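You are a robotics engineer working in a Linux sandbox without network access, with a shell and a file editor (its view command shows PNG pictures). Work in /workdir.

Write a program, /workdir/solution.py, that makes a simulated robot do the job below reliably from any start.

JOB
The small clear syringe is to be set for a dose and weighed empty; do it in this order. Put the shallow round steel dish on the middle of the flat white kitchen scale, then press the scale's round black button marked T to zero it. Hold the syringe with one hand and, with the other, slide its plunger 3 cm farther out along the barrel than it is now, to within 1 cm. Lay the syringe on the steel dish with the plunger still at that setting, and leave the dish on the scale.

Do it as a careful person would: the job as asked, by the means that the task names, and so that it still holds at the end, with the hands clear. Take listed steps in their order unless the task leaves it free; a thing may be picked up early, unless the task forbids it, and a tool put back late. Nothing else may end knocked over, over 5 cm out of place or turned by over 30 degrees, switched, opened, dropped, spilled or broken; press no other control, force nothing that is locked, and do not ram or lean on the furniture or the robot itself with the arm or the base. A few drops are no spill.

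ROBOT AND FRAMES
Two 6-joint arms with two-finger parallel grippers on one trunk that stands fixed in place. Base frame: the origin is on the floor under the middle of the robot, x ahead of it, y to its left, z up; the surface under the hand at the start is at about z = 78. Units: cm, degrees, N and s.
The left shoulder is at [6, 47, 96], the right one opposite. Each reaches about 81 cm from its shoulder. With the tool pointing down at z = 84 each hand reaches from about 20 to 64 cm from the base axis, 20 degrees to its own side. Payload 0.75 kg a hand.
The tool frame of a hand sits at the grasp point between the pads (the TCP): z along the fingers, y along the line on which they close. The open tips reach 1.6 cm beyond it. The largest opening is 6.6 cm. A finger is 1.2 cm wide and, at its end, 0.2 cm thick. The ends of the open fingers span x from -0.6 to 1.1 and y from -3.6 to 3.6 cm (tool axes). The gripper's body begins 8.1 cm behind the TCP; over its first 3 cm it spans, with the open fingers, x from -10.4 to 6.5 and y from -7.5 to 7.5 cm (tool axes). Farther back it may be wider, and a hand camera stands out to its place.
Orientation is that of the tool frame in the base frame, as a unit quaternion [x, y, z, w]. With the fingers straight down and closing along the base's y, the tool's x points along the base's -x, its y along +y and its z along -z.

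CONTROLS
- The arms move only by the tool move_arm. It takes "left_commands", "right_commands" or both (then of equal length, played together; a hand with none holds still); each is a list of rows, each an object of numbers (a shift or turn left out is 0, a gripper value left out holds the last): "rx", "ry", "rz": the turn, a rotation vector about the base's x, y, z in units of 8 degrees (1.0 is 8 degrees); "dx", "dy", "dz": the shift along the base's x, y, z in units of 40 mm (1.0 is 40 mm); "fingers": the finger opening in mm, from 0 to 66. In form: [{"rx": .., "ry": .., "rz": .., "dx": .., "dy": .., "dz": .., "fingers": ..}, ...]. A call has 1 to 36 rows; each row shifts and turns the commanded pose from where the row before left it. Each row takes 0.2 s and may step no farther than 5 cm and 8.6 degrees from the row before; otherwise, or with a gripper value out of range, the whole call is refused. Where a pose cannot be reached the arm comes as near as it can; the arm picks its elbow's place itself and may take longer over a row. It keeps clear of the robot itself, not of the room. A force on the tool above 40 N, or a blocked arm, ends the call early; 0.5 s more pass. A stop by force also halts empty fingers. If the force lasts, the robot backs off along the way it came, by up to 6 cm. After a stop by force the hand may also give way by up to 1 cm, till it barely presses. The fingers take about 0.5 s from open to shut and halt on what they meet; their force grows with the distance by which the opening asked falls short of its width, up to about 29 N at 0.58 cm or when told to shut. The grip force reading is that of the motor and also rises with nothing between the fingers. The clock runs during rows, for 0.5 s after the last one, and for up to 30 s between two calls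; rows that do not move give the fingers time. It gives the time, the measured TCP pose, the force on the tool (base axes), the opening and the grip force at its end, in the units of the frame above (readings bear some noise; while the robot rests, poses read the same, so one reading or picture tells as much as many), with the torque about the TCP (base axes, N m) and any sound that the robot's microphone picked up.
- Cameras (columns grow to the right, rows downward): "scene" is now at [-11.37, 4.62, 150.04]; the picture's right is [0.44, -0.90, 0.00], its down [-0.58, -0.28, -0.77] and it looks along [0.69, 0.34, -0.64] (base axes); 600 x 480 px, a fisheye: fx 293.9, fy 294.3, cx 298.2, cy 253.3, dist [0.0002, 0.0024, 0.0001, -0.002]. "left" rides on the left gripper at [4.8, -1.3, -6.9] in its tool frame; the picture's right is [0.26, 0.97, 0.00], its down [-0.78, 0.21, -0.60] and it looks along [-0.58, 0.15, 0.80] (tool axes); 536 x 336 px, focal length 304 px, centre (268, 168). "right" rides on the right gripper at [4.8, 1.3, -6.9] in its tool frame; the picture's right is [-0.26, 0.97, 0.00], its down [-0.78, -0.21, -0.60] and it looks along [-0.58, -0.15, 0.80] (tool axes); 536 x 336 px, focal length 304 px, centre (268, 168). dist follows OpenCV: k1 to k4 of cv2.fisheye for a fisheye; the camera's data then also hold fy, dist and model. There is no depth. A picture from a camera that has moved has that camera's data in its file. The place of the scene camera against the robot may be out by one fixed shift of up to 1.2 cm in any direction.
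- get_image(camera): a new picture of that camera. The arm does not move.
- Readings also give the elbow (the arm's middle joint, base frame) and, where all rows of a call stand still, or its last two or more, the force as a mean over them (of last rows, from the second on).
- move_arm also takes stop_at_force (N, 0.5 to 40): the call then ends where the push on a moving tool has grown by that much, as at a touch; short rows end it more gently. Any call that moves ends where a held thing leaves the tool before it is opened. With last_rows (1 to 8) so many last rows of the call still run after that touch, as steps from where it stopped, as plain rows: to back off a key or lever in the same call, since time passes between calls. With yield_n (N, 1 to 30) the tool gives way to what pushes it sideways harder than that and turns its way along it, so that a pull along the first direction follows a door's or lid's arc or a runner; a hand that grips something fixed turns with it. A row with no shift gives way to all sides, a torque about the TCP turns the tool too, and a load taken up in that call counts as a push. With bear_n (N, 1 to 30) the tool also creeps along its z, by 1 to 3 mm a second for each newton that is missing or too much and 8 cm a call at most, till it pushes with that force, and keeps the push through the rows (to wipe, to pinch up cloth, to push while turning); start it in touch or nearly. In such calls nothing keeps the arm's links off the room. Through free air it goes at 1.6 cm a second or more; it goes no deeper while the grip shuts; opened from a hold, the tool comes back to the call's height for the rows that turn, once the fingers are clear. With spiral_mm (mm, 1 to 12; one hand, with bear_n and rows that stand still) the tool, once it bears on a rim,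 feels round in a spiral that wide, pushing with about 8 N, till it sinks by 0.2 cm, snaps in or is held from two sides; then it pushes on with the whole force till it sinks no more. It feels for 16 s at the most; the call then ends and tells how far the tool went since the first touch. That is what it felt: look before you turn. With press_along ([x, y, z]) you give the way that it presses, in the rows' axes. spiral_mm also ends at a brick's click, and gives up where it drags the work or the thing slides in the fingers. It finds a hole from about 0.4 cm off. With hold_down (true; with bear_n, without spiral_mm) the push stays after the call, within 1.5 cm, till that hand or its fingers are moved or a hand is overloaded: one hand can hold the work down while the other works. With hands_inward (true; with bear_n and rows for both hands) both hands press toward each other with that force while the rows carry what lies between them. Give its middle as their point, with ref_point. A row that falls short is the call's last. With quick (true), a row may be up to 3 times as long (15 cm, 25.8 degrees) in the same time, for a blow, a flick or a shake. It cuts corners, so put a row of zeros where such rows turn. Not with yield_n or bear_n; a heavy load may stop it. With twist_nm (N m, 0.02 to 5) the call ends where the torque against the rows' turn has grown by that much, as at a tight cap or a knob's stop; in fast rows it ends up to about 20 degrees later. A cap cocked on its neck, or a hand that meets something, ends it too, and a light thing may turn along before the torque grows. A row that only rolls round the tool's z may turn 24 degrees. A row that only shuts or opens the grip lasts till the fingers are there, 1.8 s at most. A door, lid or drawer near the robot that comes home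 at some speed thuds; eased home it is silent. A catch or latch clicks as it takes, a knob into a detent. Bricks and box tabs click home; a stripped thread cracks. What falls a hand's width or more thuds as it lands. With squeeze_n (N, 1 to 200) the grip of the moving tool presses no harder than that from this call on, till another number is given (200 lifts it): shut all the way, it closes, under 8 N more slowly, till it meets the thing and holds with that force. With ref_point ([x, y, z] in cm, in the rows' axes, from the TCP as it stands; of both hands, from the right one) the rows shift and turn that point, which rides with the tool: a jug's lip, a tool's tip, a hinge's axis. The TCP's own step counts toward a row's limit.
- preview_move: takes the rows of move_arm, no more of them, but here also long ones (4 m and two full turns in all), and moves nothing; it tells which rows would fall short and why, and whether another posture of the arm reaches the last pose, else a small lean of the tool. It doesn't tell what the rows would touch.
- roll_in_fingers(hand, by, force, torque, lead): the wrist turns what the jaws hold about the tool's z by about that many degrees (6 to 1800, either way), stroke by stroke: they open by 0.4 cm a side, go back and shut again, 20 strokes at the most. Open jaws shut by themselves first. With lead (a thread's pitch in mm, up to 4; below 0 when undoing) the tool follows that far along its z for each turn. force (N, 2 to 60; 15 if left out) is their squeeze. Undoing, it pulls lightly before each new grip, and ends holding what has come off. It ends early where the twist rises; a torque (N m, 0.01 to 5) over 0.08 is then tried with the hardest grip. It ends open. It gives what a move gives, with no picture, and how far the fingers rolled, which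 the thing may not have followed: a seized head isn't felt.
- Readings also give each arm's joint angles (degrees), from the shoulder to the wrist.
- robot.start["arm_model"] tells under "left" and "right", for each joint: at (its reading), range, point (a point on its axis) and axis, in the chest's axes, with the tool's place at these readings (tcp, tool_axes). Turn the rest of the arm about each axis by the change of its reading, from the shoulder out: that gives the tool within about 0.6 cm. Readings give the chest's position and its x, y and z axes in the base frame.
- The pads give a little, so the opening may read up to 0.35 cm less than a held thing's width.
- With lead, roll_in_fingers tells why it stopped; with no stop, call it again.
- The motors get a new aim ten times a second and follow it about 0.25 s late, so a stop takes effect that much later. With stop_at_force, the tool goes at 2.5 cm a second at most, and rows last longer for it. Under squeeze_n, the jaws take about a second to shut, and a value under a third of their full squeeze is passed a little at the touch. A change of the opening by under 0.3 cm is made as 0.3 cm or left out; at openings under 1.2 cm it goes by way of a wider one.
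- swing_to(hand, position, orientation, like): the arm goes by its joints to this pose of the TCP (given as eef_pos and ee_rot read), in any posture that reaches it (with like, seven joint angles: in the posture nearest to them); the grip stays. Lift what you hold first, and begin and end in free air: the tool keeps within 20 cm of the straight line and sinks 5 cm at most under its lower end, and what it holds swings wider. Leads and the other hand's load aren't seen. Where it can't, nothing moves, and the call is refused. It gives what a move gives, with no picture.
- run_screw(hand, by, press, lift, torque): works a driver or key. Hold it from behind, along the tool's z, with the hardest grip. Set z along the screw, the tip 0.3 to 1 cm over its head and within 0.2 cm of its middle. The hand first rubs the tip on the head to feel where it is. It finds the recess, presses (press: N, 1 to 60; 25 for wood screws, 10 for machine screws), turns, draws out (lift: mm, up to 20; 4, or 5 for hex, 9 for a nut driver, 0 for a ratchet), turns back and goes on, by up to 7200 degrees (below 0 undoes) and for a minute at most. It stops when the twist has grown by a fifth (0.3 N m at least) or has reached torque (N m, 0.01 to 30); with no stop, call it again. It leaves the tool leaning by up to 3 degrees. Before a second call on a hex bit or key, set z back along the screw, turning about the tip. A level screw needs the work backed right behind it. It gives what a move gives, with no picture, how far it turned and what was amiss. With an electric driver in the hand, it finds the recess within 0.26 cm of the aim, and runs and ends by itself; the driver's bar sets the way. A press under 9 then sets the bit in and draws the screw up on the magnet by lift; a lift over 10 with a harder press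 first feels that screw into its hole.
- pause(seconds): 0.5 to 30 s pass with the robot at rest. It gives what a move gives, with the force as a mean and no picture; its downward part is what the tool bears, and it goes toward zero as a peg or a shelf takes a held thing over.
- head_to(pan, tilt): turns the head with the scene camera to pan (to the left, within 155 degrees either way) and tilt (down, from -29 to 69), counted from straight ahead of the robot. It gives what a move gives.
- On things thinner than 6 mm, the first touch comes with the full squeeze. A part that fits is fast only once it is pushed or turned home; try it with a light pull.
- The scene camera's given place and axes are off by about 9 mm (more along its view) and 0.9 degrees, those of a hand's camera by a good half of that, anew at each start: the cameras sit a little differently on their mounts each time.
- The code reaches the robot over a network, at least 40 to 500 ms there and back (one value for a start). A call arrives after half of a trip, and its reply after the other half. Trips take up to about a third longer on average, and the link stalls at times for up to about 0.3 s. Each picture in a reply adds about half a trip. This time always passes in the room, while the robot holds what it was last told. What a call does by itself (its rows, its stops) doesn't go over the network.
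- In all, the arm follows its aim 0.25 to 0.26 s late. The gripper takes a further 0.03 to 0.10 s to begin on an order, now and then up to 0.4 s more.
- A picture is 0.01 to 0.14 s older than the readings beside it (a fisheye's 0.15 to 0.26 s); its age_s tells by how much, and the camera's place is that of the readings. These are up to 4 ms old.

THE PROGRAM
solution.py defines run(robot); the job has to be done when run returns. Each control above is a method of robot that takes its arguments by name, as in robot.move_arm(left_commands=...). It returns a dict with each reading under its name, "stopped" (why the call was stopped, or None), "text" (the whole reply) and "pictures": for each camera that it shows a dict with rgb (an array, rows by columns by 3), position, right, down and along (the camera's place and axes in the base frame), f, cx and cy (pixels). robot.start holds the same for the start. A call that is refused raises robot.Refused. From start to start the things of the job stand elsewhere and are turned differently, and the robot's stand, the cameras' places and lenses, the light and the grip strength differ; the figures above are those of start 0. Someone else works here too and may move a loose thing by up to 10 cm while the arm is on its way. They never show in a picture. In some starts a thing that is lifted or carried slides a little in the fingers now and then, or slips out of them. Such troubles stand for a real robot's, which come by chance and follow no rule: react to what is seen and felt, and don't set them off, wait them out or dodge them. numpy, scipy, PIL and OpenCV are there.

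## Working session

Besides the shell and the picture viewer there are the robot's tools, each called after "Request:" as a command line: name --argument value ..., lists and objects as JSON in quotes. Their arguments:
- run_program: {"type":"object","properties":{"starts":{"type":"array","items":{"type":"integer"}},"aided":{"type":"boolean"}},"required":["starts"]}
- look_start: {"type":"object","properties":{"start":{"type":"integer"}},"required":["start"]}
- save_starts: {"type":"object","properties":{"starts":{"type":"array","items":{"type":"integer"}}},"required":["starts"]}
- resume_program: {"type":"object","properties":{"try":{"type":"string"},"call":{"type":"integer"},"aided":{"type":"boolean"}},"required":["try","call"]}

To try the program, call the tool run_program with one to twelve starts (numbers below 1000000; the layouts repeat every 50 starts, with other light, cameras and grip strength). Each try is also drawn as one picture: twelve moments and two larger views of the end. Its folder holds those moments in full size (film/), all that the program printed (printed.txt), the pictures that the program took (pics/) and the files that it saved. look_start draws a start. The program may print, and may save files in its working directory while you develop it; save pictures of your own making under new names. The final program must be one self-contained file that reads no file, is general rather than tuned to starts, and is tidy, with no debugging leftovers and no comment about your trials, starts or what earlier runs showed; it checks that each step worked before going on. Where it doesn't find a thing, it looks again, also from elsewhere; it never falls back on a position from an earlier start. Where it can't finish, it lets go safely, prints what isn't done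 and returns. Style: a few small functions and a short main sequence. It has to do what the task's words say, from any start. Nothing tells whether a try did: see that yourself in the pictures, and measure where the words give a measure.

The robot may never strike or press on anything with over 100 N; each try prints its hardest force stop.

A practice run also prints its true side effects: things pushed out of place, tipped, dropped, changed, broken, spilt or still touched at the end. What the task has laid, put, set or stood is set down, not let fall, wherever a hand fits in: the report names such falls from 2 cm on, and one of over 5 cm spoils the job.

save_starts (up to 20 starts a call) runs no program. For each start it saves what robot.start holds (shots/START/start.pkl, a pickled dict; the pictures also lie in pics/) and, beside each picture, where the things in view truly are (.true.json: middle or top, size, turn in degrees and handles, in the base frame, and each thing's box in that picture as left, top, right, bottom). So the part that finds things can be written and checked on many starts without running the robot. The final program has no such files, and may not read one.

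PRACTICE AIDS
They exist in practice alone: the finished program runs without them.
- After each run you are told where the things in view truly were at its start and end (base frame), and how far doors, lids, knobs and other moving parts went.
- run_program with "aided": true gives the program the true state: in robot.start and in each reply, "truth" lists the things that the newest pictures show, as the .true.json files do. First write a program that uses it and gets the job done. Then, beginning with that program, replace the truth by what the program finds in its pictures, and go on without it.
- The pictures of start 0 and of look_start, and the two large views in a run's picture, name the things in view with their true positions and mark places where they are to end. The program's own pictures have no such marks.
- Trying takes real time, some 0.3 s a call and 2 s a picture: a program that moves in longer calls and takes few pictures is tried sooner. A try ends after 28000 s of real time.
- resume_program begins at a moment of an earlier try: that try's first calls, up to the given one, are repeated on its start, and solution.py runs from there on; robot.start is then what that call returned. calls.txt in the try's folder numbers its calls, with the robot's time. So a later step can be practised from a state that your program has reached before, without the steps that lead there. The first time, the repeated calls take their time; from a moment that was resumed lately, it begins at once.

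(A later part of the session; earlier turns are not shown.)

```bash
cd /workdir && cut -c1-200 runs/006_start0/log.txt | sed -n 27,175p | sed 's/   */ /g'
```

```text
[ 21 23.2] tare .
[ 21 23.2] place_dish .
[ 21 23.2] find_scale .
[ 22 24.7] . l n=1 aim [ 33. 16. 99.5 -56.31 0. 0. ] tip [32.91 16.18 99.57] d [-0.09 0.18 0.07] rot [-0.6 1.1 0.6] F [-10.0, 11.9, -6.1] w 6.59 0.1
[ 23 27.2] . l n=9 aim [29. 35. 99. 0. 0. 0.] tip [29.03 34.78 99.24] d [ 0.03 -0.22 0.24] rot [-0.5 0.5 -0.5] F [11.8, -6.9, 3.8] w 6.59 0.1
[ 26 29.8] matches scale_signs z=79.80 [([39.49, 11.41, 88.62], 0.92, 1.0), ([39.49, 11.42, 88.6], 0.92, 1.0), ([39.49, 11.33, -90.48], 0.66, 1.0)] 0.5s
[ 26 29.8] view left [39.49 11.41 79.8 ] gap=24
[ 27 31.4] . l n=1 aim [ 29. 35. 101.32 0. 0. 0. ] tip [ 28.79 34.97 100.94] d [-0.21 -0.03 -0.39] rot [-0.1 1. -0.3] F [0.3, -0.7, -9.0] w 6.59 0.0
[ 28 33.5] . l n=7 aim [ 29.57 17.38 100.82 -46.74 0. -0. ] tip [ 29.31 17.67 101.11] d [-0.27 0.29 0.28] rot [-0.8 0.6 0.4] F [-9.0, 12.9, -7.3] w 6.59 0.0
[ 29 33.5] -> .
[ 29 33.5] matches scale_signs z=79.80 [([40.25, 12.05, 90.02], 0.93, 0.9), ([40.19, 12.06, 90.49], 0.93, 0.9), ([40.05, 12.22, -88.87], 0.62, 0.91)] 0.2s
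[ 29 33.5] truth kitchen scale [40.0, 12.0, 78.9] 180.0
[ 29 33.5] find_dish .
[ 30 35.9] . l n=7 aim [29. 35. 99. 0. 0. 0.] tip [29.01 34.83 99.24] d [ 0.01 -0.17 0.24] rot [-0.4 0.5 -0.8] F [10.5, -6.9, 5.3] w 6.59 0.0
[ 33 38.2] matches dish_signs z=80.35 [([26.43, -8.23, 0.0], 0.9, 1.0), ([26.5, -9.01, 0.0], 0.7, 1.0), ([25.4, -8.61, 0.0], 0.6, 1.0)] 0.1s
[ 33 38.2] view left [26.43 -8.23 80.35] gap=12
[ 34 42.0] . l n=14 aim [ 23.03 -3.55 90.86 -69.7 0. -0. ] tip [23.05 -3.12 90.76] d [ 0.02 0.43 -0.1 ] rot [0.1 1. 0.4] F [-8.2, 24.0, -4.5] w 6.59 0.1
[ 35 42.0] -> .
[ 35 42.0] matches dish_signs z=80.35 [([27.97, -7.42, 0.0], 0.77, 1.0), ([27.53, -7.9, 0.0], 0.51, 1.0), ([26.79, -5.89, 0.0], 0.39, 1.0)] 0.1s
[ 35 42.0] -> left
[ 35 42.0] truth screw dish [27.7, -7.6, 79.2] 39.0
[ 35 42.0] move_dish . left [40.25 10.55]
[ 36 46.8] . l n=18 aim [ 26.39 -3.53 88. 21.98 8.61 -21.33] tip [26.1 -3.21 86.46] d [-0.29 0.32 -1.54] rot [ 2.1 0. -0.2] F [8.9, -19.4, -1.4] w 6.59 0.1
[ 37 47.9] . l n=2 aim [ 26.39 -3.53 83.5 21.98 8.61 -21.33] tip [26.3 -3.47 84.16] d [-0.1 0.06 0.66] rot [-0.1 -0.8 0.1] F [1.5, -4.2, 6.3] w 6.59 0.0
[ 37 47.9] confirm left [27.97 -7.42 0. ] dish_signs 80.35 0 0.40
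[ 38 47.9] matches dish_signs z=80.35 [([27.38, -8.3, 0.0], 0.77, 0.47), ([25.06, -7.59, 0.0], 0.51, 0.47), ([28.61, -7.67, 0.0], 0.37, 0.52)] 0.1s
[ 38 47.9] -> [27.38 -8.3 0. ]
[ 38 47.9] truth screw dish [27.4, -9.2, 79.2] 38.0
[ 38 47.9] truth syringe [47.5, -12.9, 78.8] 103.0
[ 38 47.9] truth syringe plunger [46.7, -9.5, 78.9] None
[ 38 47.9] truth kitchen scale tare button [34.5, 20.6, 79.9] None
[ 38 47.9] grip left [25.86 -4.38] 78.00 3.20 (0, 0.80)
[ 39 49.7] . l n=3 aim [ 26.39 -3.53 83.5 21.98 8.61 -21.33] tip [26.25 -3.41 83.95] d [-0.14 0.12 0.45] rot [-0.2 -0.6 0.2] F [-1.7, 1.3, 3.8] w 3.21 0.1
[ 39 49.7] touch left [25.86 -4.38 78.68] doubt=1.30
[ 40 50.7] . l n=2 aim [ 26. -4.5 82. 21.98 8.61 -21.33] tip [25.88 -3.74 82.01] d [-0.13 0.76 0.01] rot [ 0.7 -0.3 0.3] F [-5.6, 16.4, 3.4] w 3.21 0.1
[ 41 51.8] . l n=2 aim [ 25.99 -5.14 80.5 21.98 8.61 -21.33] tip [25.85 -4.4 80.5 ] d [-0.14 0.74 0. ] rot [ 0.7 -0.3 0.3] F [-5.6, 15.7, 3.2] w 3.21 0.1
[ 42 52.7] . l n=1 aim [ 26.01 -5.12 80.17 21.98 8.61 -21.33] tip [25.83 -4.46 80.26] d [-0.18 0.66 0.08] rot [ 0.6 -0.3 0.3] F [-5.2, 14.9, 4.5] w 3.21 0.1
[ 43 53.9] . l n=3 aim [ 26.05 -5.04 79.87 21.98 8.61 -21.33] tip [25.89 -4.64 80.2 ] d [-0.15 0.4 0.33] rot [ 0.3 -0.5 0.2] F [-1.5, 4.3, 5.3] w 3.21 0.1
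[ 44 55.0] . l n=2 aim [ 26.05 -5.04 79.57 21.98 8.61 -21.33] tip [25.94 -4.73 79.96] d [-0.11 0.31 0.39] rot [ 0. -0.4 0.1] F [-0.2, 0.0, 5.1] w 3.21 0.1
[ 45 56.5] . l n=4 aim [ 25.97 -4.69 79.27 21.98 8.61 -21.33] tip [25.82 -4.42 79.51] d [-0.15 0.26 0.24] rot [ 0. -0.4 0.1] F [2.2, -6.9, 5.0] w 3.21 0.0
[ 46 57.7] . l n=3 aim [ 26.01 -4.64 78.97 21.98 8.61 -21.33] tip [25.83 -4.48 79.42] d [-0.18 0.16 0.45] rot [-0.1 -0.4 0.1] F [1.5, -3.2, 6.0] w 3.21 0.0
[ 47 58.8] . l n=2 aim [ 26.01 -4.64 78.67 21.98 8.61 -21.33] tip [25.84 -4.5 79.2 ] d [-0.17 0.14 0.52] rot [-0.2 -0.4 0.1] F [1.5, -3.8, 6.4] w 3.21 0.1
[ 48 60.1] . l n=3 aim [ 26.04 -4.52 78.37 21.98 8.61 -21.33] tip [25.83 -4.45 78.9 ] d [-0.21 0.07 0.52] rot [-0.3 -0.5 0.1] F [0.9, -5.1, 6.3] w 3.21 0.0
[ 49 61.3] . l n=3 aim [ 26.07 -4.45 78.07 21.98 8.61 -21.33] tip [25.81 -4.39 78.68] d [-0.26 0.06 0.6 ] rot [-0.3 -0.5 0.1] F [1.1, -5.7, 5.9] w 3.21 0.0
[ 50 62.6] . l n=3 aim [ 26.12 -4.43 77.77 21.98 8.61 -21.33] tip [25.83 -4.37 78.51] d [-0.29 0.06 0.73] rot [-0.2 -0.4 0.1] F [-2.1, -1.0, 11.3] w 3.24 0.8
[ 51 63.8] . l n=3 aim [ 26.16 -4.44 77.47 21.98 8.61 -21.33] tip [25.84 -4.39 78.51] d [-0.31 0.05 1.03] rot [-0.3 -0.5 0.1] F [-3.9, 3.3, 15.0] w 3.27 1.5
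[ 52 64.9] . l n=2 aim [ 26.16 -4.44 77.17 21.98 8.61 -21.33] tip [25.86 -4.42 78.52] d [-0.29 0.02 1.34] rot [-0.4 -0.5 0.1] F [-1.6, 1.6, 19.9] w 3.32 2.8
[ 53 66.9] . l n=3 aim [ 26.16 -4.44 77.17 21.98 8.61 -21.33] tip [25.89 -4.35 77.84] d [-0.26 0.09 0.66] rot [-0.4 -0.6 -0.1] F [-2.2, 4.3, 10.2] w 0.0 21.9
[ 53 66.9] -> -0.00
[ 53 66.9] carry left [37.37 13.61] 43.22 [ 15.75 -16.76] 81.80
[ 54 68.4] . l n=4 aim [ 26.16 -4.44 81.14 21.98 8.61 -21.33] tip [25.65 -3.49 79.12] d [-0.5 0.95 -2.01] rot [ 2.1 0.2 -0. ] F [0.5, -0.4, -8.3] w 0.0 22.6
[ 55 69.6] . l n=3 aim [ 26.16 -4.44 83.81 21.98 8.61 -21.33] tip [25.69 -3.5 81.66] d [-0.46 0.95 -2.15] rot [2.3 0.2 0. ] F [-1.8, 3.3, -9.7] w 0.0 23.2
[ 56 73.3] . l n=15 aim [ 37.37 13.61 83.81 43.22 15.75 -16.76] tip [36.93 13.83 82.89] d [-0.44 0.22 -0.92] rot [ 1.4 0.2 -0.1] F [10.4, -11.8, -3.8] w 0.0 22.7
[ 56 73.3] touch left [37.37 13.61 79.8 ] push=0.30
[ 57 74.3] . l n=2 aim [ 37.82 13.39 82.31 43.22 15.75 -16.76] tip [37.44 13.56 82.74] d [-0.37 0.17 0.43] rot [ 0.3 -0.7 -0. ] F [-4.0, 2.4, 5.5] w 0.0 22.4
[ 58 75.4] . l n=2 aim [ 37.74 13.45 80.81 43.22 15.75 -16.76] tip [37.6 13.4 81.49] d [-0.14 -0.04 0.68] rot [-0.1 -1.1 -0.1] F [3.1, -2.5, 6.4] w 0.0 22.5
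[ 59 76.2] . l n=1 aim [ 37.51 13.65 80.32 43.22 15.75 -16.76] tip [37.4 13.6 81.01] d [-0.11 -0.05 0.69] rot [-0.1 -1.1 -0.1] F [1.9, -3.9, 6.6] w 0.0 22.8
[ 60 77.5] . l n=3 aim [ 37.48 13.66 80.02 43.22 15.75 -16.76] tip [37.4 13.61 80.7 ] d [-0.08 -0.05 0.68] rot [-0.1 -1.1 -0.1] F [3.2, -3.1, 7.0] w 0.0 22.7
[ 61 78.8] . l n=3 aim [ 37.45 13.66 79.72 43.22 15.75 -16.76] tip [37.38 13.67 80.44] d [-0.07 0.01 0.72] rot [-0.1 -1. 0.1] F [3.5, -2.9, 6.8] w 0.0 23.0
[ 62 80.1] . l n=3 aim [ 37.44 13.6 79.42 43.22 15.75 -16.76] tip [37.38 13.7 80.13] d [-0.07 0.1 0.71] rot [-0.1 -1.1 0.2] F [3.5, -2.3, 6.6] w 0.0 22.8
[ 63 81.3] . l n=3 aim [ 37.44 13.51 79.12 43.22 15.75 -16.76] tip [37.34 13.71 79.9 ] d [-0.1 0.2 0.78] rot [ 0. -1. 0.1] F [-0.3, 1.1, 7.4] w 0.0 23.2
[ 64 82.6] . l n=3 aim [ 37.47 13.41 78.82 43.22 15.75 -16.76] tip [37.44 13.62 79.87] d [-0.03 0.21 1.05] rot [-0.1 -1.2 0. ] F [-6.8, 9.0, 15.8] w 0.0 22.8
[ 65 83.6] . l n=2 aim [ 37.47 13.41 78.52 43.22 15.75 -16.76] tip [37.52 13.54 79.85] d [0.05 0.13 1.33] rot [-0.4 -1.5 0. ] F [-5.6, 7.6, 17.0] w 0.0 22.3
[ 65 83.6] let_go left
[ 66 85.9] . l n=3 aim [ 37.47 13.41 78.52 43.22 15.75 -16.76] tip [37.95 13.07 80.7 ] d [ 0.47 -0.34 2.18] rot [-1.6 -2.6 0.3] F [1.4, -0.7, 3.8] w 3.51 0.0
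[ 67 87.6] . l n=5 aim [ 37.47 13.41 85.52 43.22 15.75 -16.76] tip [36.93 14.1 84.2 ] d [-0.54 0.69 -1.32] rot [1.7 0.7 0.4] F [-1.8, 2.3, -10.4] w 3.59 0.0
[ 68 89.1] . l n=3 aim [ 37.47 13.41 85.52 43.22 15.75 -16.76] tip [36.95 14.07 84.36] d [-0.52 0.66 -1.16] rot [1.8 0.5 0.1] F [1.5, -0.7, -8.3] w 6.59 0.0
[ 68 89.1] find_scale .
[ 68 89.1] view left [40.25 12.05 79.8 ] gap=24
[ 69 91.0] . l n=6 aim [ 37.47 13.41 101.32 43.22 15.75 -16.76] tip [37.34 13.52 99.96] d [-0.13 0.11 -1.36] rot [1.8 0.6 0.1] F [-1.0, 1.0, -9.5] w 6.59 0.0
[ 70 95.3] . l n=18 aim [ 30.21 17.82 100.82 -45.58 0. -0. ] tip [ 30.16 18.06 100.84] d [-0.05 0.24 0.02] rot [-0.1 1.1 0.4] F [-7.4, 10.6, -8.3] w 6.59 0.1
[ 71 95.3] -> .
[ 71 95.3] matches scale_signs z=79.80 [([39.9, 12.44, 89.41], 0.95, 0.9), ([39.9, 12.44, 89.5], 0.95, 0.9), ([39.91, 12.44, 89.45], 0.95, 0.9)] 0.2s
[ 71 95.3] truth kitchen scale [39.6, 12.4, 78.9] 180.0
[ 71 95.3] find_dish .
[ 71 95.3] view left [40.25 10.55 82.15] gap=12
[ 72 97.1] . l n=4 aim [ 35.29 13.54 92.66 -46.78 0. -0. ] tip [34.78 13.86 92.9 ] d [-0.51 0.31 0.23] rot [-0.1 1.3 -0.1] F [-12.5, 12.3, -2.1] w 6.59 0.1
[ 73 97.1] -> .
[ 73 97.1] matches dish_signs z=82.15 [([43.01, 7.87, 0.0], 0.3, 1.0), ([43.78, 7.98, 0.0], 0.25, 1.0), ([41.34, 7.52, 0.0], 0.25, 1.0)] 0.1s
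[ 74 98.7] . l n=3 aim [ 35.29 13.54 99.5 -46.78 0. 0. ] tip [35.06 13.59 97.93] d [-0.23 0.05 -1.57] rot [ 1.1 2.3 -0.2] F [-1.7, 0.7, -9.2] w 6.59 0.1
[ 75 101.0] . l n=8 aim [29. 35. 99. 0. 0. 0.] tip [29.16 34.79 99.34] d [ 0.16 -0.21 0.34] rot [-0.4 0.5 -0.6] F [11.0, -7.4, 3.8] w 6.59 0.1
[ 78 103.3] matches dish_signs z=80.35 [([24.85, -17.38, 0.0], 0.85, 1.0), ([24.85, -17.39, 0.0], 0.85, 1.0), ([24.96, -16.66, 0.0], 0.66, 1.0)] 0.1s
[ 78 103.3] view left [ 24.85 -17.38 80.35] gap=12
[ 79 107.5] . l n=16 aim [ 20.82 -9.21 88.17 -73.68 5.9 -20.15] tip [20.81 -8.6 88.11] d [-0.02 0.61 -0.05] rot [0.2 1.1 0. ] F [-6.2, 19.9, -1.7] w 6.59 0.1
[ 80 107.5] -> .
[ 80 107.5] matches dish_signs z=80.35 [([26.39, -16.54, 0.0], 0.68, 1.0), ([24.0, -15.58, 0.0], 0.45, 1.0), ([23.89, -16.36, 0.0], 0.42, 1.0)] 0.1s
[ 80 107.5] -> left
[ 80 107.5] truth screw dish [26.3, -16.8, 79.2] 37.0
[ 80 107.5] move_dish . left [39.88 10.94]
[ 81 111.3] . l n=14 aim [ 25.11 -12.54 88. 17.79 7.03 -21.9 ] tip [ 24.75 -12.22 87.89] d [-0.36 0.32 -0.11] rot [ 0.4 -0.4 -0.3] F [-7.8, 26.2, -2.1] w 6.59 0.1
[ 82 112.4] . l n=2 aim [ 25.11 -12.54 83.5 17.79 7.03 -21.9 ] tip [ 24.82 -12.33 84.02] d [-0.29 0.21 0.52] rot [ 0. -0.5 -0.2] F [2.0, -7.1, 6.7] w 6.59 0.0
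[ 82 112.4] confirm left [ 26.39 -16.54 0. ] dish_signs 80.35 0 0.40
[ 83 112.4] matches dish_signs z=80.35 [([26.36, -16.55, 0.0], 0.69, 0.53)] 0.1s
[ 83 112.4] -> [ 26.36 -16.55 0. ]
[ 83 112.4] truth screw dish [26.3, -16.8, 79.2] 37.0
[ 83 112.4] truth syringe [47.5, -12.9, 78.8] 103.0
[ 83 112.4] truth syringe plunger [46.7, -9.5, 78.9] None
[ 83 112.4] truth kitchen scale tare button [34.1, 21.0, 79.9] None
[ 83 112.4] grip left [ 25.08 -12.55] 78.00 3.20 (0, 0.80)
[ 84 114.1] . l n=3 aim [ 25.11 -12.54 83.5 17.79 7.03 -21.9 ] tip [ 24.9 -12.3 83.63] d [-0.21 0.24 0.13] rot [-0.1 -0.6 0.2] F [2.4, -8.6, 5.2] w 3.21 0.1
[ 84 114.1] touch left [ 25.08 -12.55 78.68] doubt=1.30
[ 85 115.2] . l n=2 aim [ 25.29 -12.79 82. 17.79 7.03 -21.9 ] tip [ 24.9 -12.31 82.05] d [-0.39 0.49 0.05] rot [ 0.5 -0.3 0. ] F [-4.1, 12.2, 3.6] w 3.21 0.1
[ 86 116.2] . l n=2 aim [ 25.47 -13.04 80.5 17.79 7.03 -21.9 ] tip [ 25.02 -12.4 80.34] d [-0.45 0.64 -0.16] rot [ 0.7 -0.2 0.2] F [-7.8, 22.2, 3.7] w 3.21 0.0
[ 87 117.1] . l n=1 aim [ 25.53 -13.19 80.34 17.79 7.03 -21.9 ] tip [ 25.1 -12.55 80.14] d [-0.43 0.64 -0.2 ] rot [ 0.7 -0.2 0.2] F [-7.5, 22.6, 4.1] w 3.21 0.0
[ 88 118.3] . l n=3 aim [ 25.51 -13.19 80.04 17.79 7.03 -21.9 ] tip [ 25.1 -12.59 79.85] d [-0.41 0.59 -0.19] rot [ 0.6 -0.3 0.2] F [-7.1, 19.3, 2.7] w 3.21 0.1
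[ 89 119.6] . l n=3 aim [ 25.49 -13.15 79.74 17.79 7.03 -21.9 ] tip [ 25.12 -12.63 79.59] d [-0.37 0.51 -0.15] rot [ 0.6 -0.2 0.3] F [-5.9, 18.2, 2.4] w 3.21 0.1
[ 90 120.9] . l n=3 aim [ 25.45 -13.06 79.44 17.79 7.03 -21.9 ] tip [ 25.21 -12.88 79.69] d [-0.24 0.18 0.25] rot [-0.2 -0.5 0.2] F [2.1, -8.3, 4.1] w 3.21 0.0
[ 91 121.9] . l n=2 aim [ 25.45 -13.06 79.14 17.79 7.03 -21.9 ] tip [ 25.22 -12.89 79.48] d [-0.23 0.17 0.34] rot [-0.2 -0.5 0.2] F [-0.1, -3.0, 6.0] w 3.21 0.1
[ 92 123.4] . l n=4 aim [ 25.3 -12.72 78.84 17.79 7.03 -21.9 ] tip [ 25.1 -12.44 78.63] d [-0.2 0.28 -0.21] rot [ 0.3 -0.4 0.2] F [3.4, -11.0, 3.0] w 3.21 0.0
[ 93 124.6] . l n=3 aim [ 25.28 -12.83 78.54 17.79 7.03 -21.9 ] tip [ 25.1 -12.44 78.6 ] d [-0.18 0.39 0.06] rot [ 0.3 -0.4 0.2] F [-0.8, 3.0, 5.8] w 3.21 0.4
[ 94 125.7] . l n=2 aim [ 25.28 -12.83 78.24 17.79 7.03 -21.9 ] tip [ 25.11 -12.46 78.6 ] d [-0.17 0.37 0.36] rot [ 0.1 -0.4 0.2] F [-1.2, 5.8, 8.7] w 3.24 0.9
[ 95 128.3] . l n=3 aim [ 25.28 -12.83 78.24 17.79 7.03 -21.9 ] tip [ 25.14 -12.63 78.53] d [-0.14 0.2 0.28] rot [-0.2 -0.6 0.1] F [-3.0, 8.4, 5.6] w 0.35 17.7
[ 95 128.3] -> 0.60
[ 95 128.3] carry left [37.01 14. ] 43.21 [ 15.75 -16.76] 82.40
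[ 96 129.7] . l n=4 aim [ 25.28 -12.83 82.11 17.79 7.03 -21.9 ] tip [ 24.87 -11.82 79.31] d [-0.41 1.01 -2.8 ] rot [2.5 0.2 0.4] F [-1.1, 4.5, -8.4] w 0.3 16.5
[ 97 131.4] . l n=4 aim [ 25.28 -12.83 85.2 17.79 7.03 -21.9 ] tip [ 24.86 -11.75 82.08] d [-0.42 1.08 -3.13] rot [3. 0.4 0.4] F [0.0, 3.3, -9.9] w 0.3 16.1
[ 98 132.3] . l n=1 aim [ 25.28 -12.83 85.53 17.79 7.03 -21.9 ] tip [ 24.9 -11.86 82.43] d [-0.38 0.97 -3.1 ] rot [2.9 0.3 0.4] F [-1.1, 3.2, -9.3] w 0.3 15.3
[ 99 137.0] . l n=20 aim [ 37.01 14. 85.53 43.21 15.75 -16.76] tip [36.52 14.24 84.62] d [-0.48 0.25 -0.91] rot [1.6 0.4 0.1] F [11.2, -12.9, -4.3] w 0.3 16.2
[ 99 137.0] touch left [37.01 14. 80.4 ] push=0.30
[100 138.1] . l n=2 aim [ 37.49 13.75 84.03 43.21 15.75 -16.76] tip [37.15 13.89 84.5 ] d [-0.34 0.14 0.47] rot [ 0.3 -0.8 0.1] F [-1.3, -1.1, 4.9] w 0.3 16.3
[101 139.1] . l n=2 aim [ 37.35 13.86 82.53 43.21 15.75 -16.76] tip [37.17 13.9 83.19] d [-0.18 0.04 0.66] rot [ 0.2 -0.8 0.2] F [3.6, -2.9, 6.4] w 0.3 16.2
[102 140.2] . l n=2 aim [ 37.19 13.96 81.03 43.21 15.75 -16.76] tip [37.05 14.04 81.72] d [-0.14 0.08 0.69] rot [ 0.1 -0.9 0.1] F [3.1, -3.9, 6.5] w 0.3 16.4
[103 141.4] . l n=3 aim [ 37.14 13.92 80.73 43.21 15.75 -16.76] tip [37.04 14.07 81.43] d [-0.1 0.15 0.7 ] rot [ 0.1 -0.9 0.3] F [2.5, -2.5, 6.4] w 0.3 16.9
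[104 142.7] . l n=3 aim [ 37.11 13.85 80.43 43.21 15.75 -16.76] tip [37.05 14.05 81.12] d [-0.06 0.2 0.69] rot [ 0.1 -0.9 0.3] F [2.0, -0.8, 6.8] w 0.3 16.1
[105 143.9] . l n=3 aim [ 37.06 13.8 80.13 43.21 15.75 -16.76] tip [37.09 13.97 80.83] d [0.02 0.17 0.71] rot [-0. -1. 0.5] F [2.1, -0.3, 7.5] w 0.3 16.4
[106 145.2] . l n=3 aim [ 36.99 13.82 79.83 43.21 15.75 -16.76] tip [37.03 13.92 80.69] d [0.04 0.1 0.87] rot [-0.1 -1. 0.5] F [4.0, -2.4, 6.5] w 0.3 16.2
[107 146.5] . l n=3 aim [ 36.97 13.9 79.53 43.21 15.75 -16.76] tip [37.02 13.91 80.51] d [0.06 0.01 0.98] rot [-0.3 -1.2 0.5] F [2.6, -2.1, 9.4] w 0.32 17.0
[108 147.7] . l n=3 aim [ 36.95 13.99 79.23 43.21 15.75 -16.76] tip [37.08 13.83 80.49] d [ 0.13 -0.16 1.27] rot [-0.7 -1.5 0.3] F [3.5, -2.6, 12.3] w 0.3 16.4
[109 148.8] . l n=2 aim [ 36.95 13.99 78.93 43.21 15.75 -16.76] tip [37.15 13.73 80.51] d [ 0.2 -0.26 1.58] rot [-0.9 -1.9 0.3] F [1.6, -0.9, 16.6] w 0.3 16.3
[109 148.8] let_go left
[110 150.2] . l n=3 aim [ 36.95 13.99 78.93 43.21 15.75 -16.76] tip [37.4 13.41 80.74] d [ 0.45 -0.58 1.81] rot [-2. -2.1 0.7] F [2.9, -4.0, 12.3] w 3.43 0.0
[111 151.9] . l n=5 aim [ 36.95 13.99 85.93 43.21 15.75 -16.76] tip [36.29 14.65 84.66] d [-0.67 0.66 -1.27] rot [1.5 0.9 0.4] F [-1.7, 1.1, -9.8] w 3.62 0.0
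[112 153.3] . l n=3 aim [ 36.95 13.99 85.93 43.21 15.75 -16.76] tip [36.3 14.58 84.8 ] d [-0.65 0.59 -1.13] rot [ 1.4 0.9 -0. ] F [-0.2, -1.3, -8.9] w 6.59 0.0
[112 153.3] find_scale .
[112 153.3] view left [39.9 12.44 79.8 ] gap=24
[113 155.2] . l n=6 aim [ 36.95 13.99 101.32 43.21 15.75 -16.76] tip [36.69 14.18 99.9 ] d [-0.26 0.19 -1.43] rot [1.6 0.7 0.3] F [-0.5, 0.4, -10.4] w 6.59 0.1
[114 159.4] . l n=18 aim [ 29.86 18.2 100.82 -45.56 0. -0. ] tip [ 29.66 18.51 100.99] d [-0.2 0.31 0.16] rot [-0.3 0.5 0.5] F [-7.5, 11.9, -8.3] w 6.59 0.1
[115 159.4] -> .
[115 159.4] matches scale_signs z=79.80 [([39.73, 12.51, 89.96], 0.95, 0.9), ([39.7, 12.57, -90.8], 0.62, 0.9), ([39.65, 16.7, -91.42], 0.6, 0.87)] 0.2s
[115 159.4] truth kitchen scale [39.5, 12.5, 78.9] 180.0
[115 159.4] find_dish .
[115 159.4] view left [39.88 10.94 82.15] gap=12
[116 161.3] . l n=4 aim [ 34.93 13.93 92.66 -46.79 0. -0. ] tip [34.26 14.3 92.94] d [-0.66 0.37 0.28] rot [-0.1 1.1 0.2] F [-12.3, 12.1, -2.6] w 6.59 0.0
[117 161.3] -> .
[117 161.3] matches dish_signs z=82.15 [([40.15, 11.18, 0.0], 0.83, 1.0), ([38.52, 12.11, 0.0], 0.49, 1.0), ([40.76, 12.1, 0.0], 0.46, 1.0)] 0.1s
[117 161.3] -> left
[117 161.3] truth screw dish [40.0, 11.1, 81.0] 69.0
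[118 162.9] . l n=3 aim [ 34.24 21.11 88. -42.51 0. -0. ] tip [33.8 21.17 87.6 ] d [-0.43 0.06 -0.4 ] rot [ 0.4 1.7 -0.2] F [12.0, -12.1, -1.5] w 6.59 0.1
[119 164.0] . l n=2 aim [ 34.24 21.11 83.6 -42.51 0. 0. ] tip [34. 21.14 84.47] d [-0.24 0.03 0.87] rot [-0.8 0.5 -0.1] F [2.4, -2.8, 6.8] w 6.59 0.0
```

View /workdir/runs/006_start0/film.png

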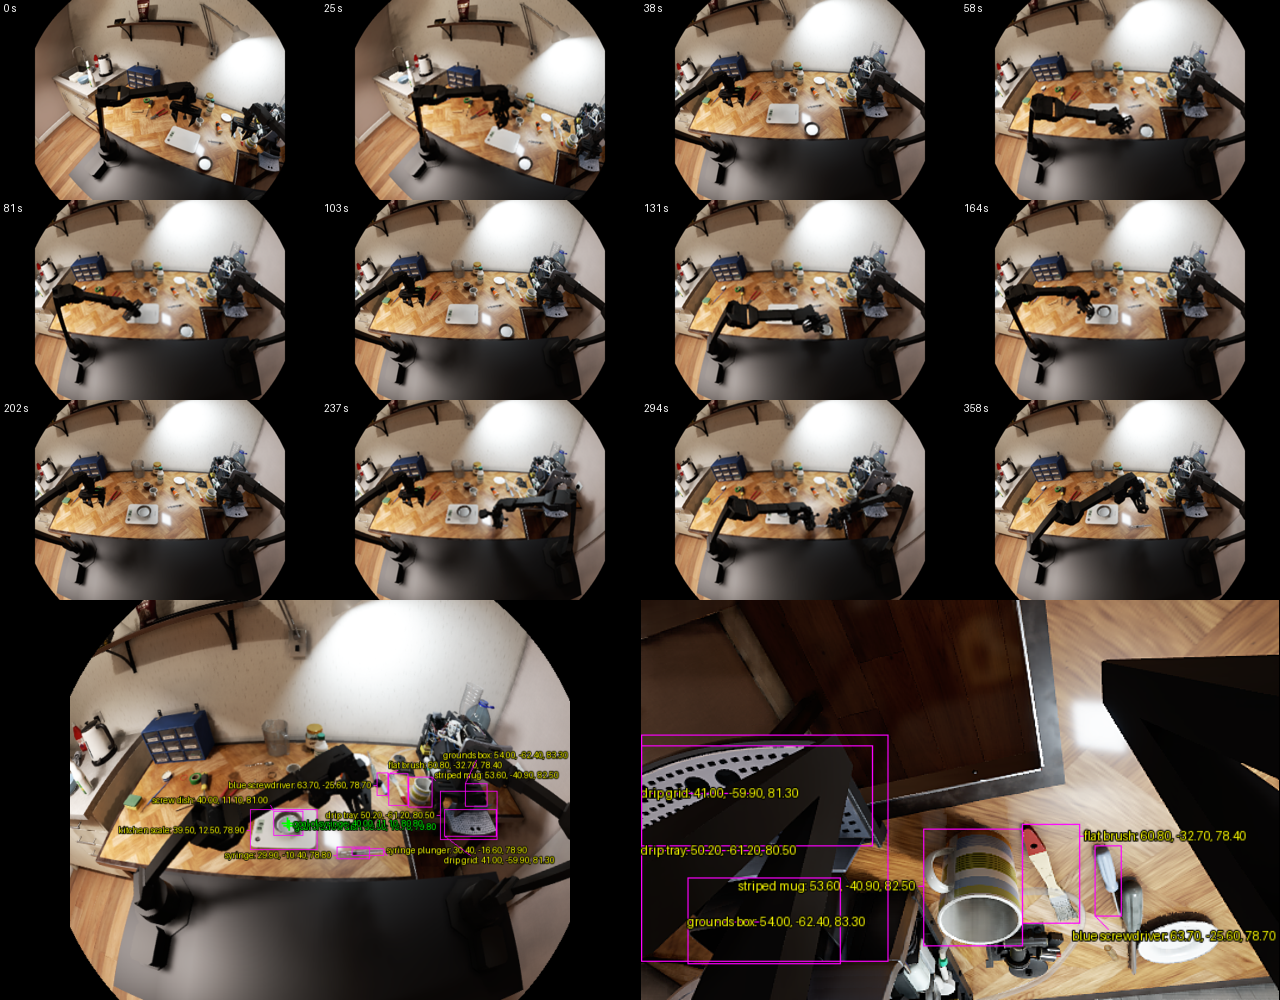

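```bash
cd /workdir && cat > lg.py <<'EOF'
import sys,re
f=sys.argv[1]; a=int(sys.argv[2]) if len(sys.argv)>2 else 0; b=int(sys.argv[3]) if len(sys.argv)>3 else 9999
brief=len(sys.argv)>4
import glob
f=glob.glob(f'/workdir/runs/*{f}*/log.txt')[-1] if not f.endswith('.txt') else f
for l in open(f):
    n=int(l[1:4]) if l[0]=='[' and l[1:4].strip().isdigit() else int(re.match(r'\[\s*(\d+)',l).group(1))
    if not a<=n<=b: continue
    body=re.sub(r'\s+',' ',l[l.index(']')+1:]).strip().replace('[ ','[').replace(' ]',']')
    if body=='-> .': continue
    if body.startswith('. '):
        if brief: continue
        m=re.match(r'\. (\w) n=(\d+) aim \[(.*?)\] tip (\[.*?\]) d (\[.*?\]) rot (\[.*?\]) F (\[.*?\]) w (.*)',body)
        aim=m.group(3).split()
        body=f"{m.group(1)}{m.group(2)} y{float(aim[3]):.0f} tip{m.group(4)} d{m.group(5)} F{m.group(7).replace(',','')} w {m.group(8)}"
    if brief and (body.startswith(('touch','let_go','carry','view'))): continue
    print(n,body[:190])
EOF
python3 lg.py 006_start0 118 257
```

```text
118 l3 y-43 tip[33.8 21.17 87.6] d[-0.43 0.06 -0.4] F[12.0 -12.1 -1.5] w 6.59 0.1
119 l2 y-43 tip[34. 21.14 84.47] d[-0.24 0.03 0.87] F[2.4 -2.8 6.8] w 6.59 0.0
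120 l3 y-43 tip[34.02 21.27 84.25] d[-0.22 0.15 0.65] F[1.8 -0.9 4.1] w 0.0 0.5
120 confirm left [34.24 21.11 0.] button_signs 80.10 0 0.50
121 matches button_signs z=80.10 [([34.21, 21.23, 0.0], 0.93, 0.94)] 0.0s
121 -> [34.21 21.23 0.]
121 truth screw dish [40.0, 11.1, 81.0] 69.0
121 truth syringe [47.5, -12.9, 78.8] 103.0
121 truth syringe plunger [46.7, -9.5, 78.9] None
121 truth kitchen scale tare button [34.0, 21.1, 79.9] None
121 touch left [34.21 21.23 80.1] 0.60
122 l2 y-43 tip[34.2 21.11 82.95] d[-0.22 0.03 0.85] F[1.9 -1.9 6.6] w 0.0 0.0
123 l2 y-43 tip[34.17 21.14 81.41] d[-0.26 -0.06 0.81] F[3.0 -3.6 5.1] w 0.0 0.2
124 l3 y-43 tip[34.18 21.17 81.11] d[-0.28 -0.12 0.81] F[2.0 -4.0 7.1] w 0.0 0.5
125 l3 y-43 tip[34.25 21.31 80.74] d[-0.24 -0.04 0.74] F[3.0 -3.4 5.9] w 0.0 0.9
126 l3 y-43 tip[34.28 21.28 80.49] d[-0.16 0.01 0.79] F[3.1 -3.2 5.5] w 0.0 0.7
127 l3 y-43 tip[34.28 21.29 80.23] d[-0.08 0.07 0.83] F[1.6 -1.5 8.1] w 0.0 0.5
128 l3 y-43 tip[34.3 21.27 80.08] d[0.01 0.11 0.98] F[1.3 0.8 10.9] w 0.0 0.4
129 l3 y-43 tip[34.31 21.27 80.06] d[0.11 0.15 1.26] F[7.1 -2.1 18.3] w 0.0 0.2
130 l2 y-43 tip[34.32 21.27 80.06] d[0.12 0.15 1.56] F[4.1 0.5 24.1] w 0.0 0.7
131 l2 y-43 tip[34.34 21.27 80.05] d[0.14 0.15 1.85] F[0.6 3.1 31.2] w 0.0 0.3
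132 l6 y-43 tip[33.45 21.75 83.35] d[-0.74 0.63 -0.85] F[-0.7 2.0 -9.5] w 0.0 0.7
133 l3 y-43 tip[33.51 21.8 83.39] d[-0.69 0.67 -0.81] F[0.8 0.1 1.2] w 6.59 0.0
133 shows_zero .
133 view left [39.74 21.11 79.8] gap=9
134 l2 y-43 tip[33.48 21.6 87.57] d[-0.72 0.48 -0.93] F[-1.9 1.4 -9.8] w 6.59 0.1
135 l1 y-38 tip[34.99 23.05 87.64] d[-0.72 0.33 -0.36] F[-2.9 1.2 -3.4] w 6.59 0.1
136 l1 y-38 tip[35.16 22.96 87.62] d[-0.54 0.24 -0.06] F[1.4 -1.4 0.5] w 6.59 0.2
137 -> True
137 set_dose .
137 stage_syringe .
137 find_syringe .
138 l4 y-38 tip[35.4 22.8 98.49] d[-0.31 0.07 -1.01] F[-1.2 0.3 -9.2] w 6.59 0.0
139 l6 y0 tip[29.03 34.74 99.34] d[0.03 -0.26 0.34] F[10.7 -7.0 2.9] w 6.59 0.0
142 matches bar_signs z=78.85 [([46.3, -11.39, -78.46], 0.76, 1.0), ([46.3, -11.38, -78.46], 0.76, 1.0), ([46.36, -11.84, -79.01], 0.75, 1.0)] 0.4s
142 view right [46.3 -11.39 78.85] gap=12
143 r9 y41 tip[40.77 -14.15 89.71] d[-0.25 -0.27 0.37] F[-12.3 -10.9 -2.7] w 6.59 0.0
144 matches syringe_signs z=78.85 [([47.8, -13.99, 102.08], 0.88, 1.0), ([47.79, -13.97, 102.06], 0.88, 1.0), ([45.97, -5.38, -78.12], 0.8, 1.0)] 0.4s
144 -> right
144 truth syringe [47.5, -12.9, 78.8] 103.0
144 truth syringe plunger [46.7, -9.5, 78.9] None
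144 bare_spot . [[-0. 4.]Traceback (most recent call last):
  File "/workdir/lg.py", line 7, in <module>
    n=int(l[1:4]) if l[0]=='[' and l[1:4].strip().isdigit() else int(re.match(r'\[\s*(\d+)',l).group(1))
                                                                     ^^^^^^^^^^^^^^^^^^^^^^^^^^^^^^^
AttributeError: 'NoneType' object has no attribute 'group'
```

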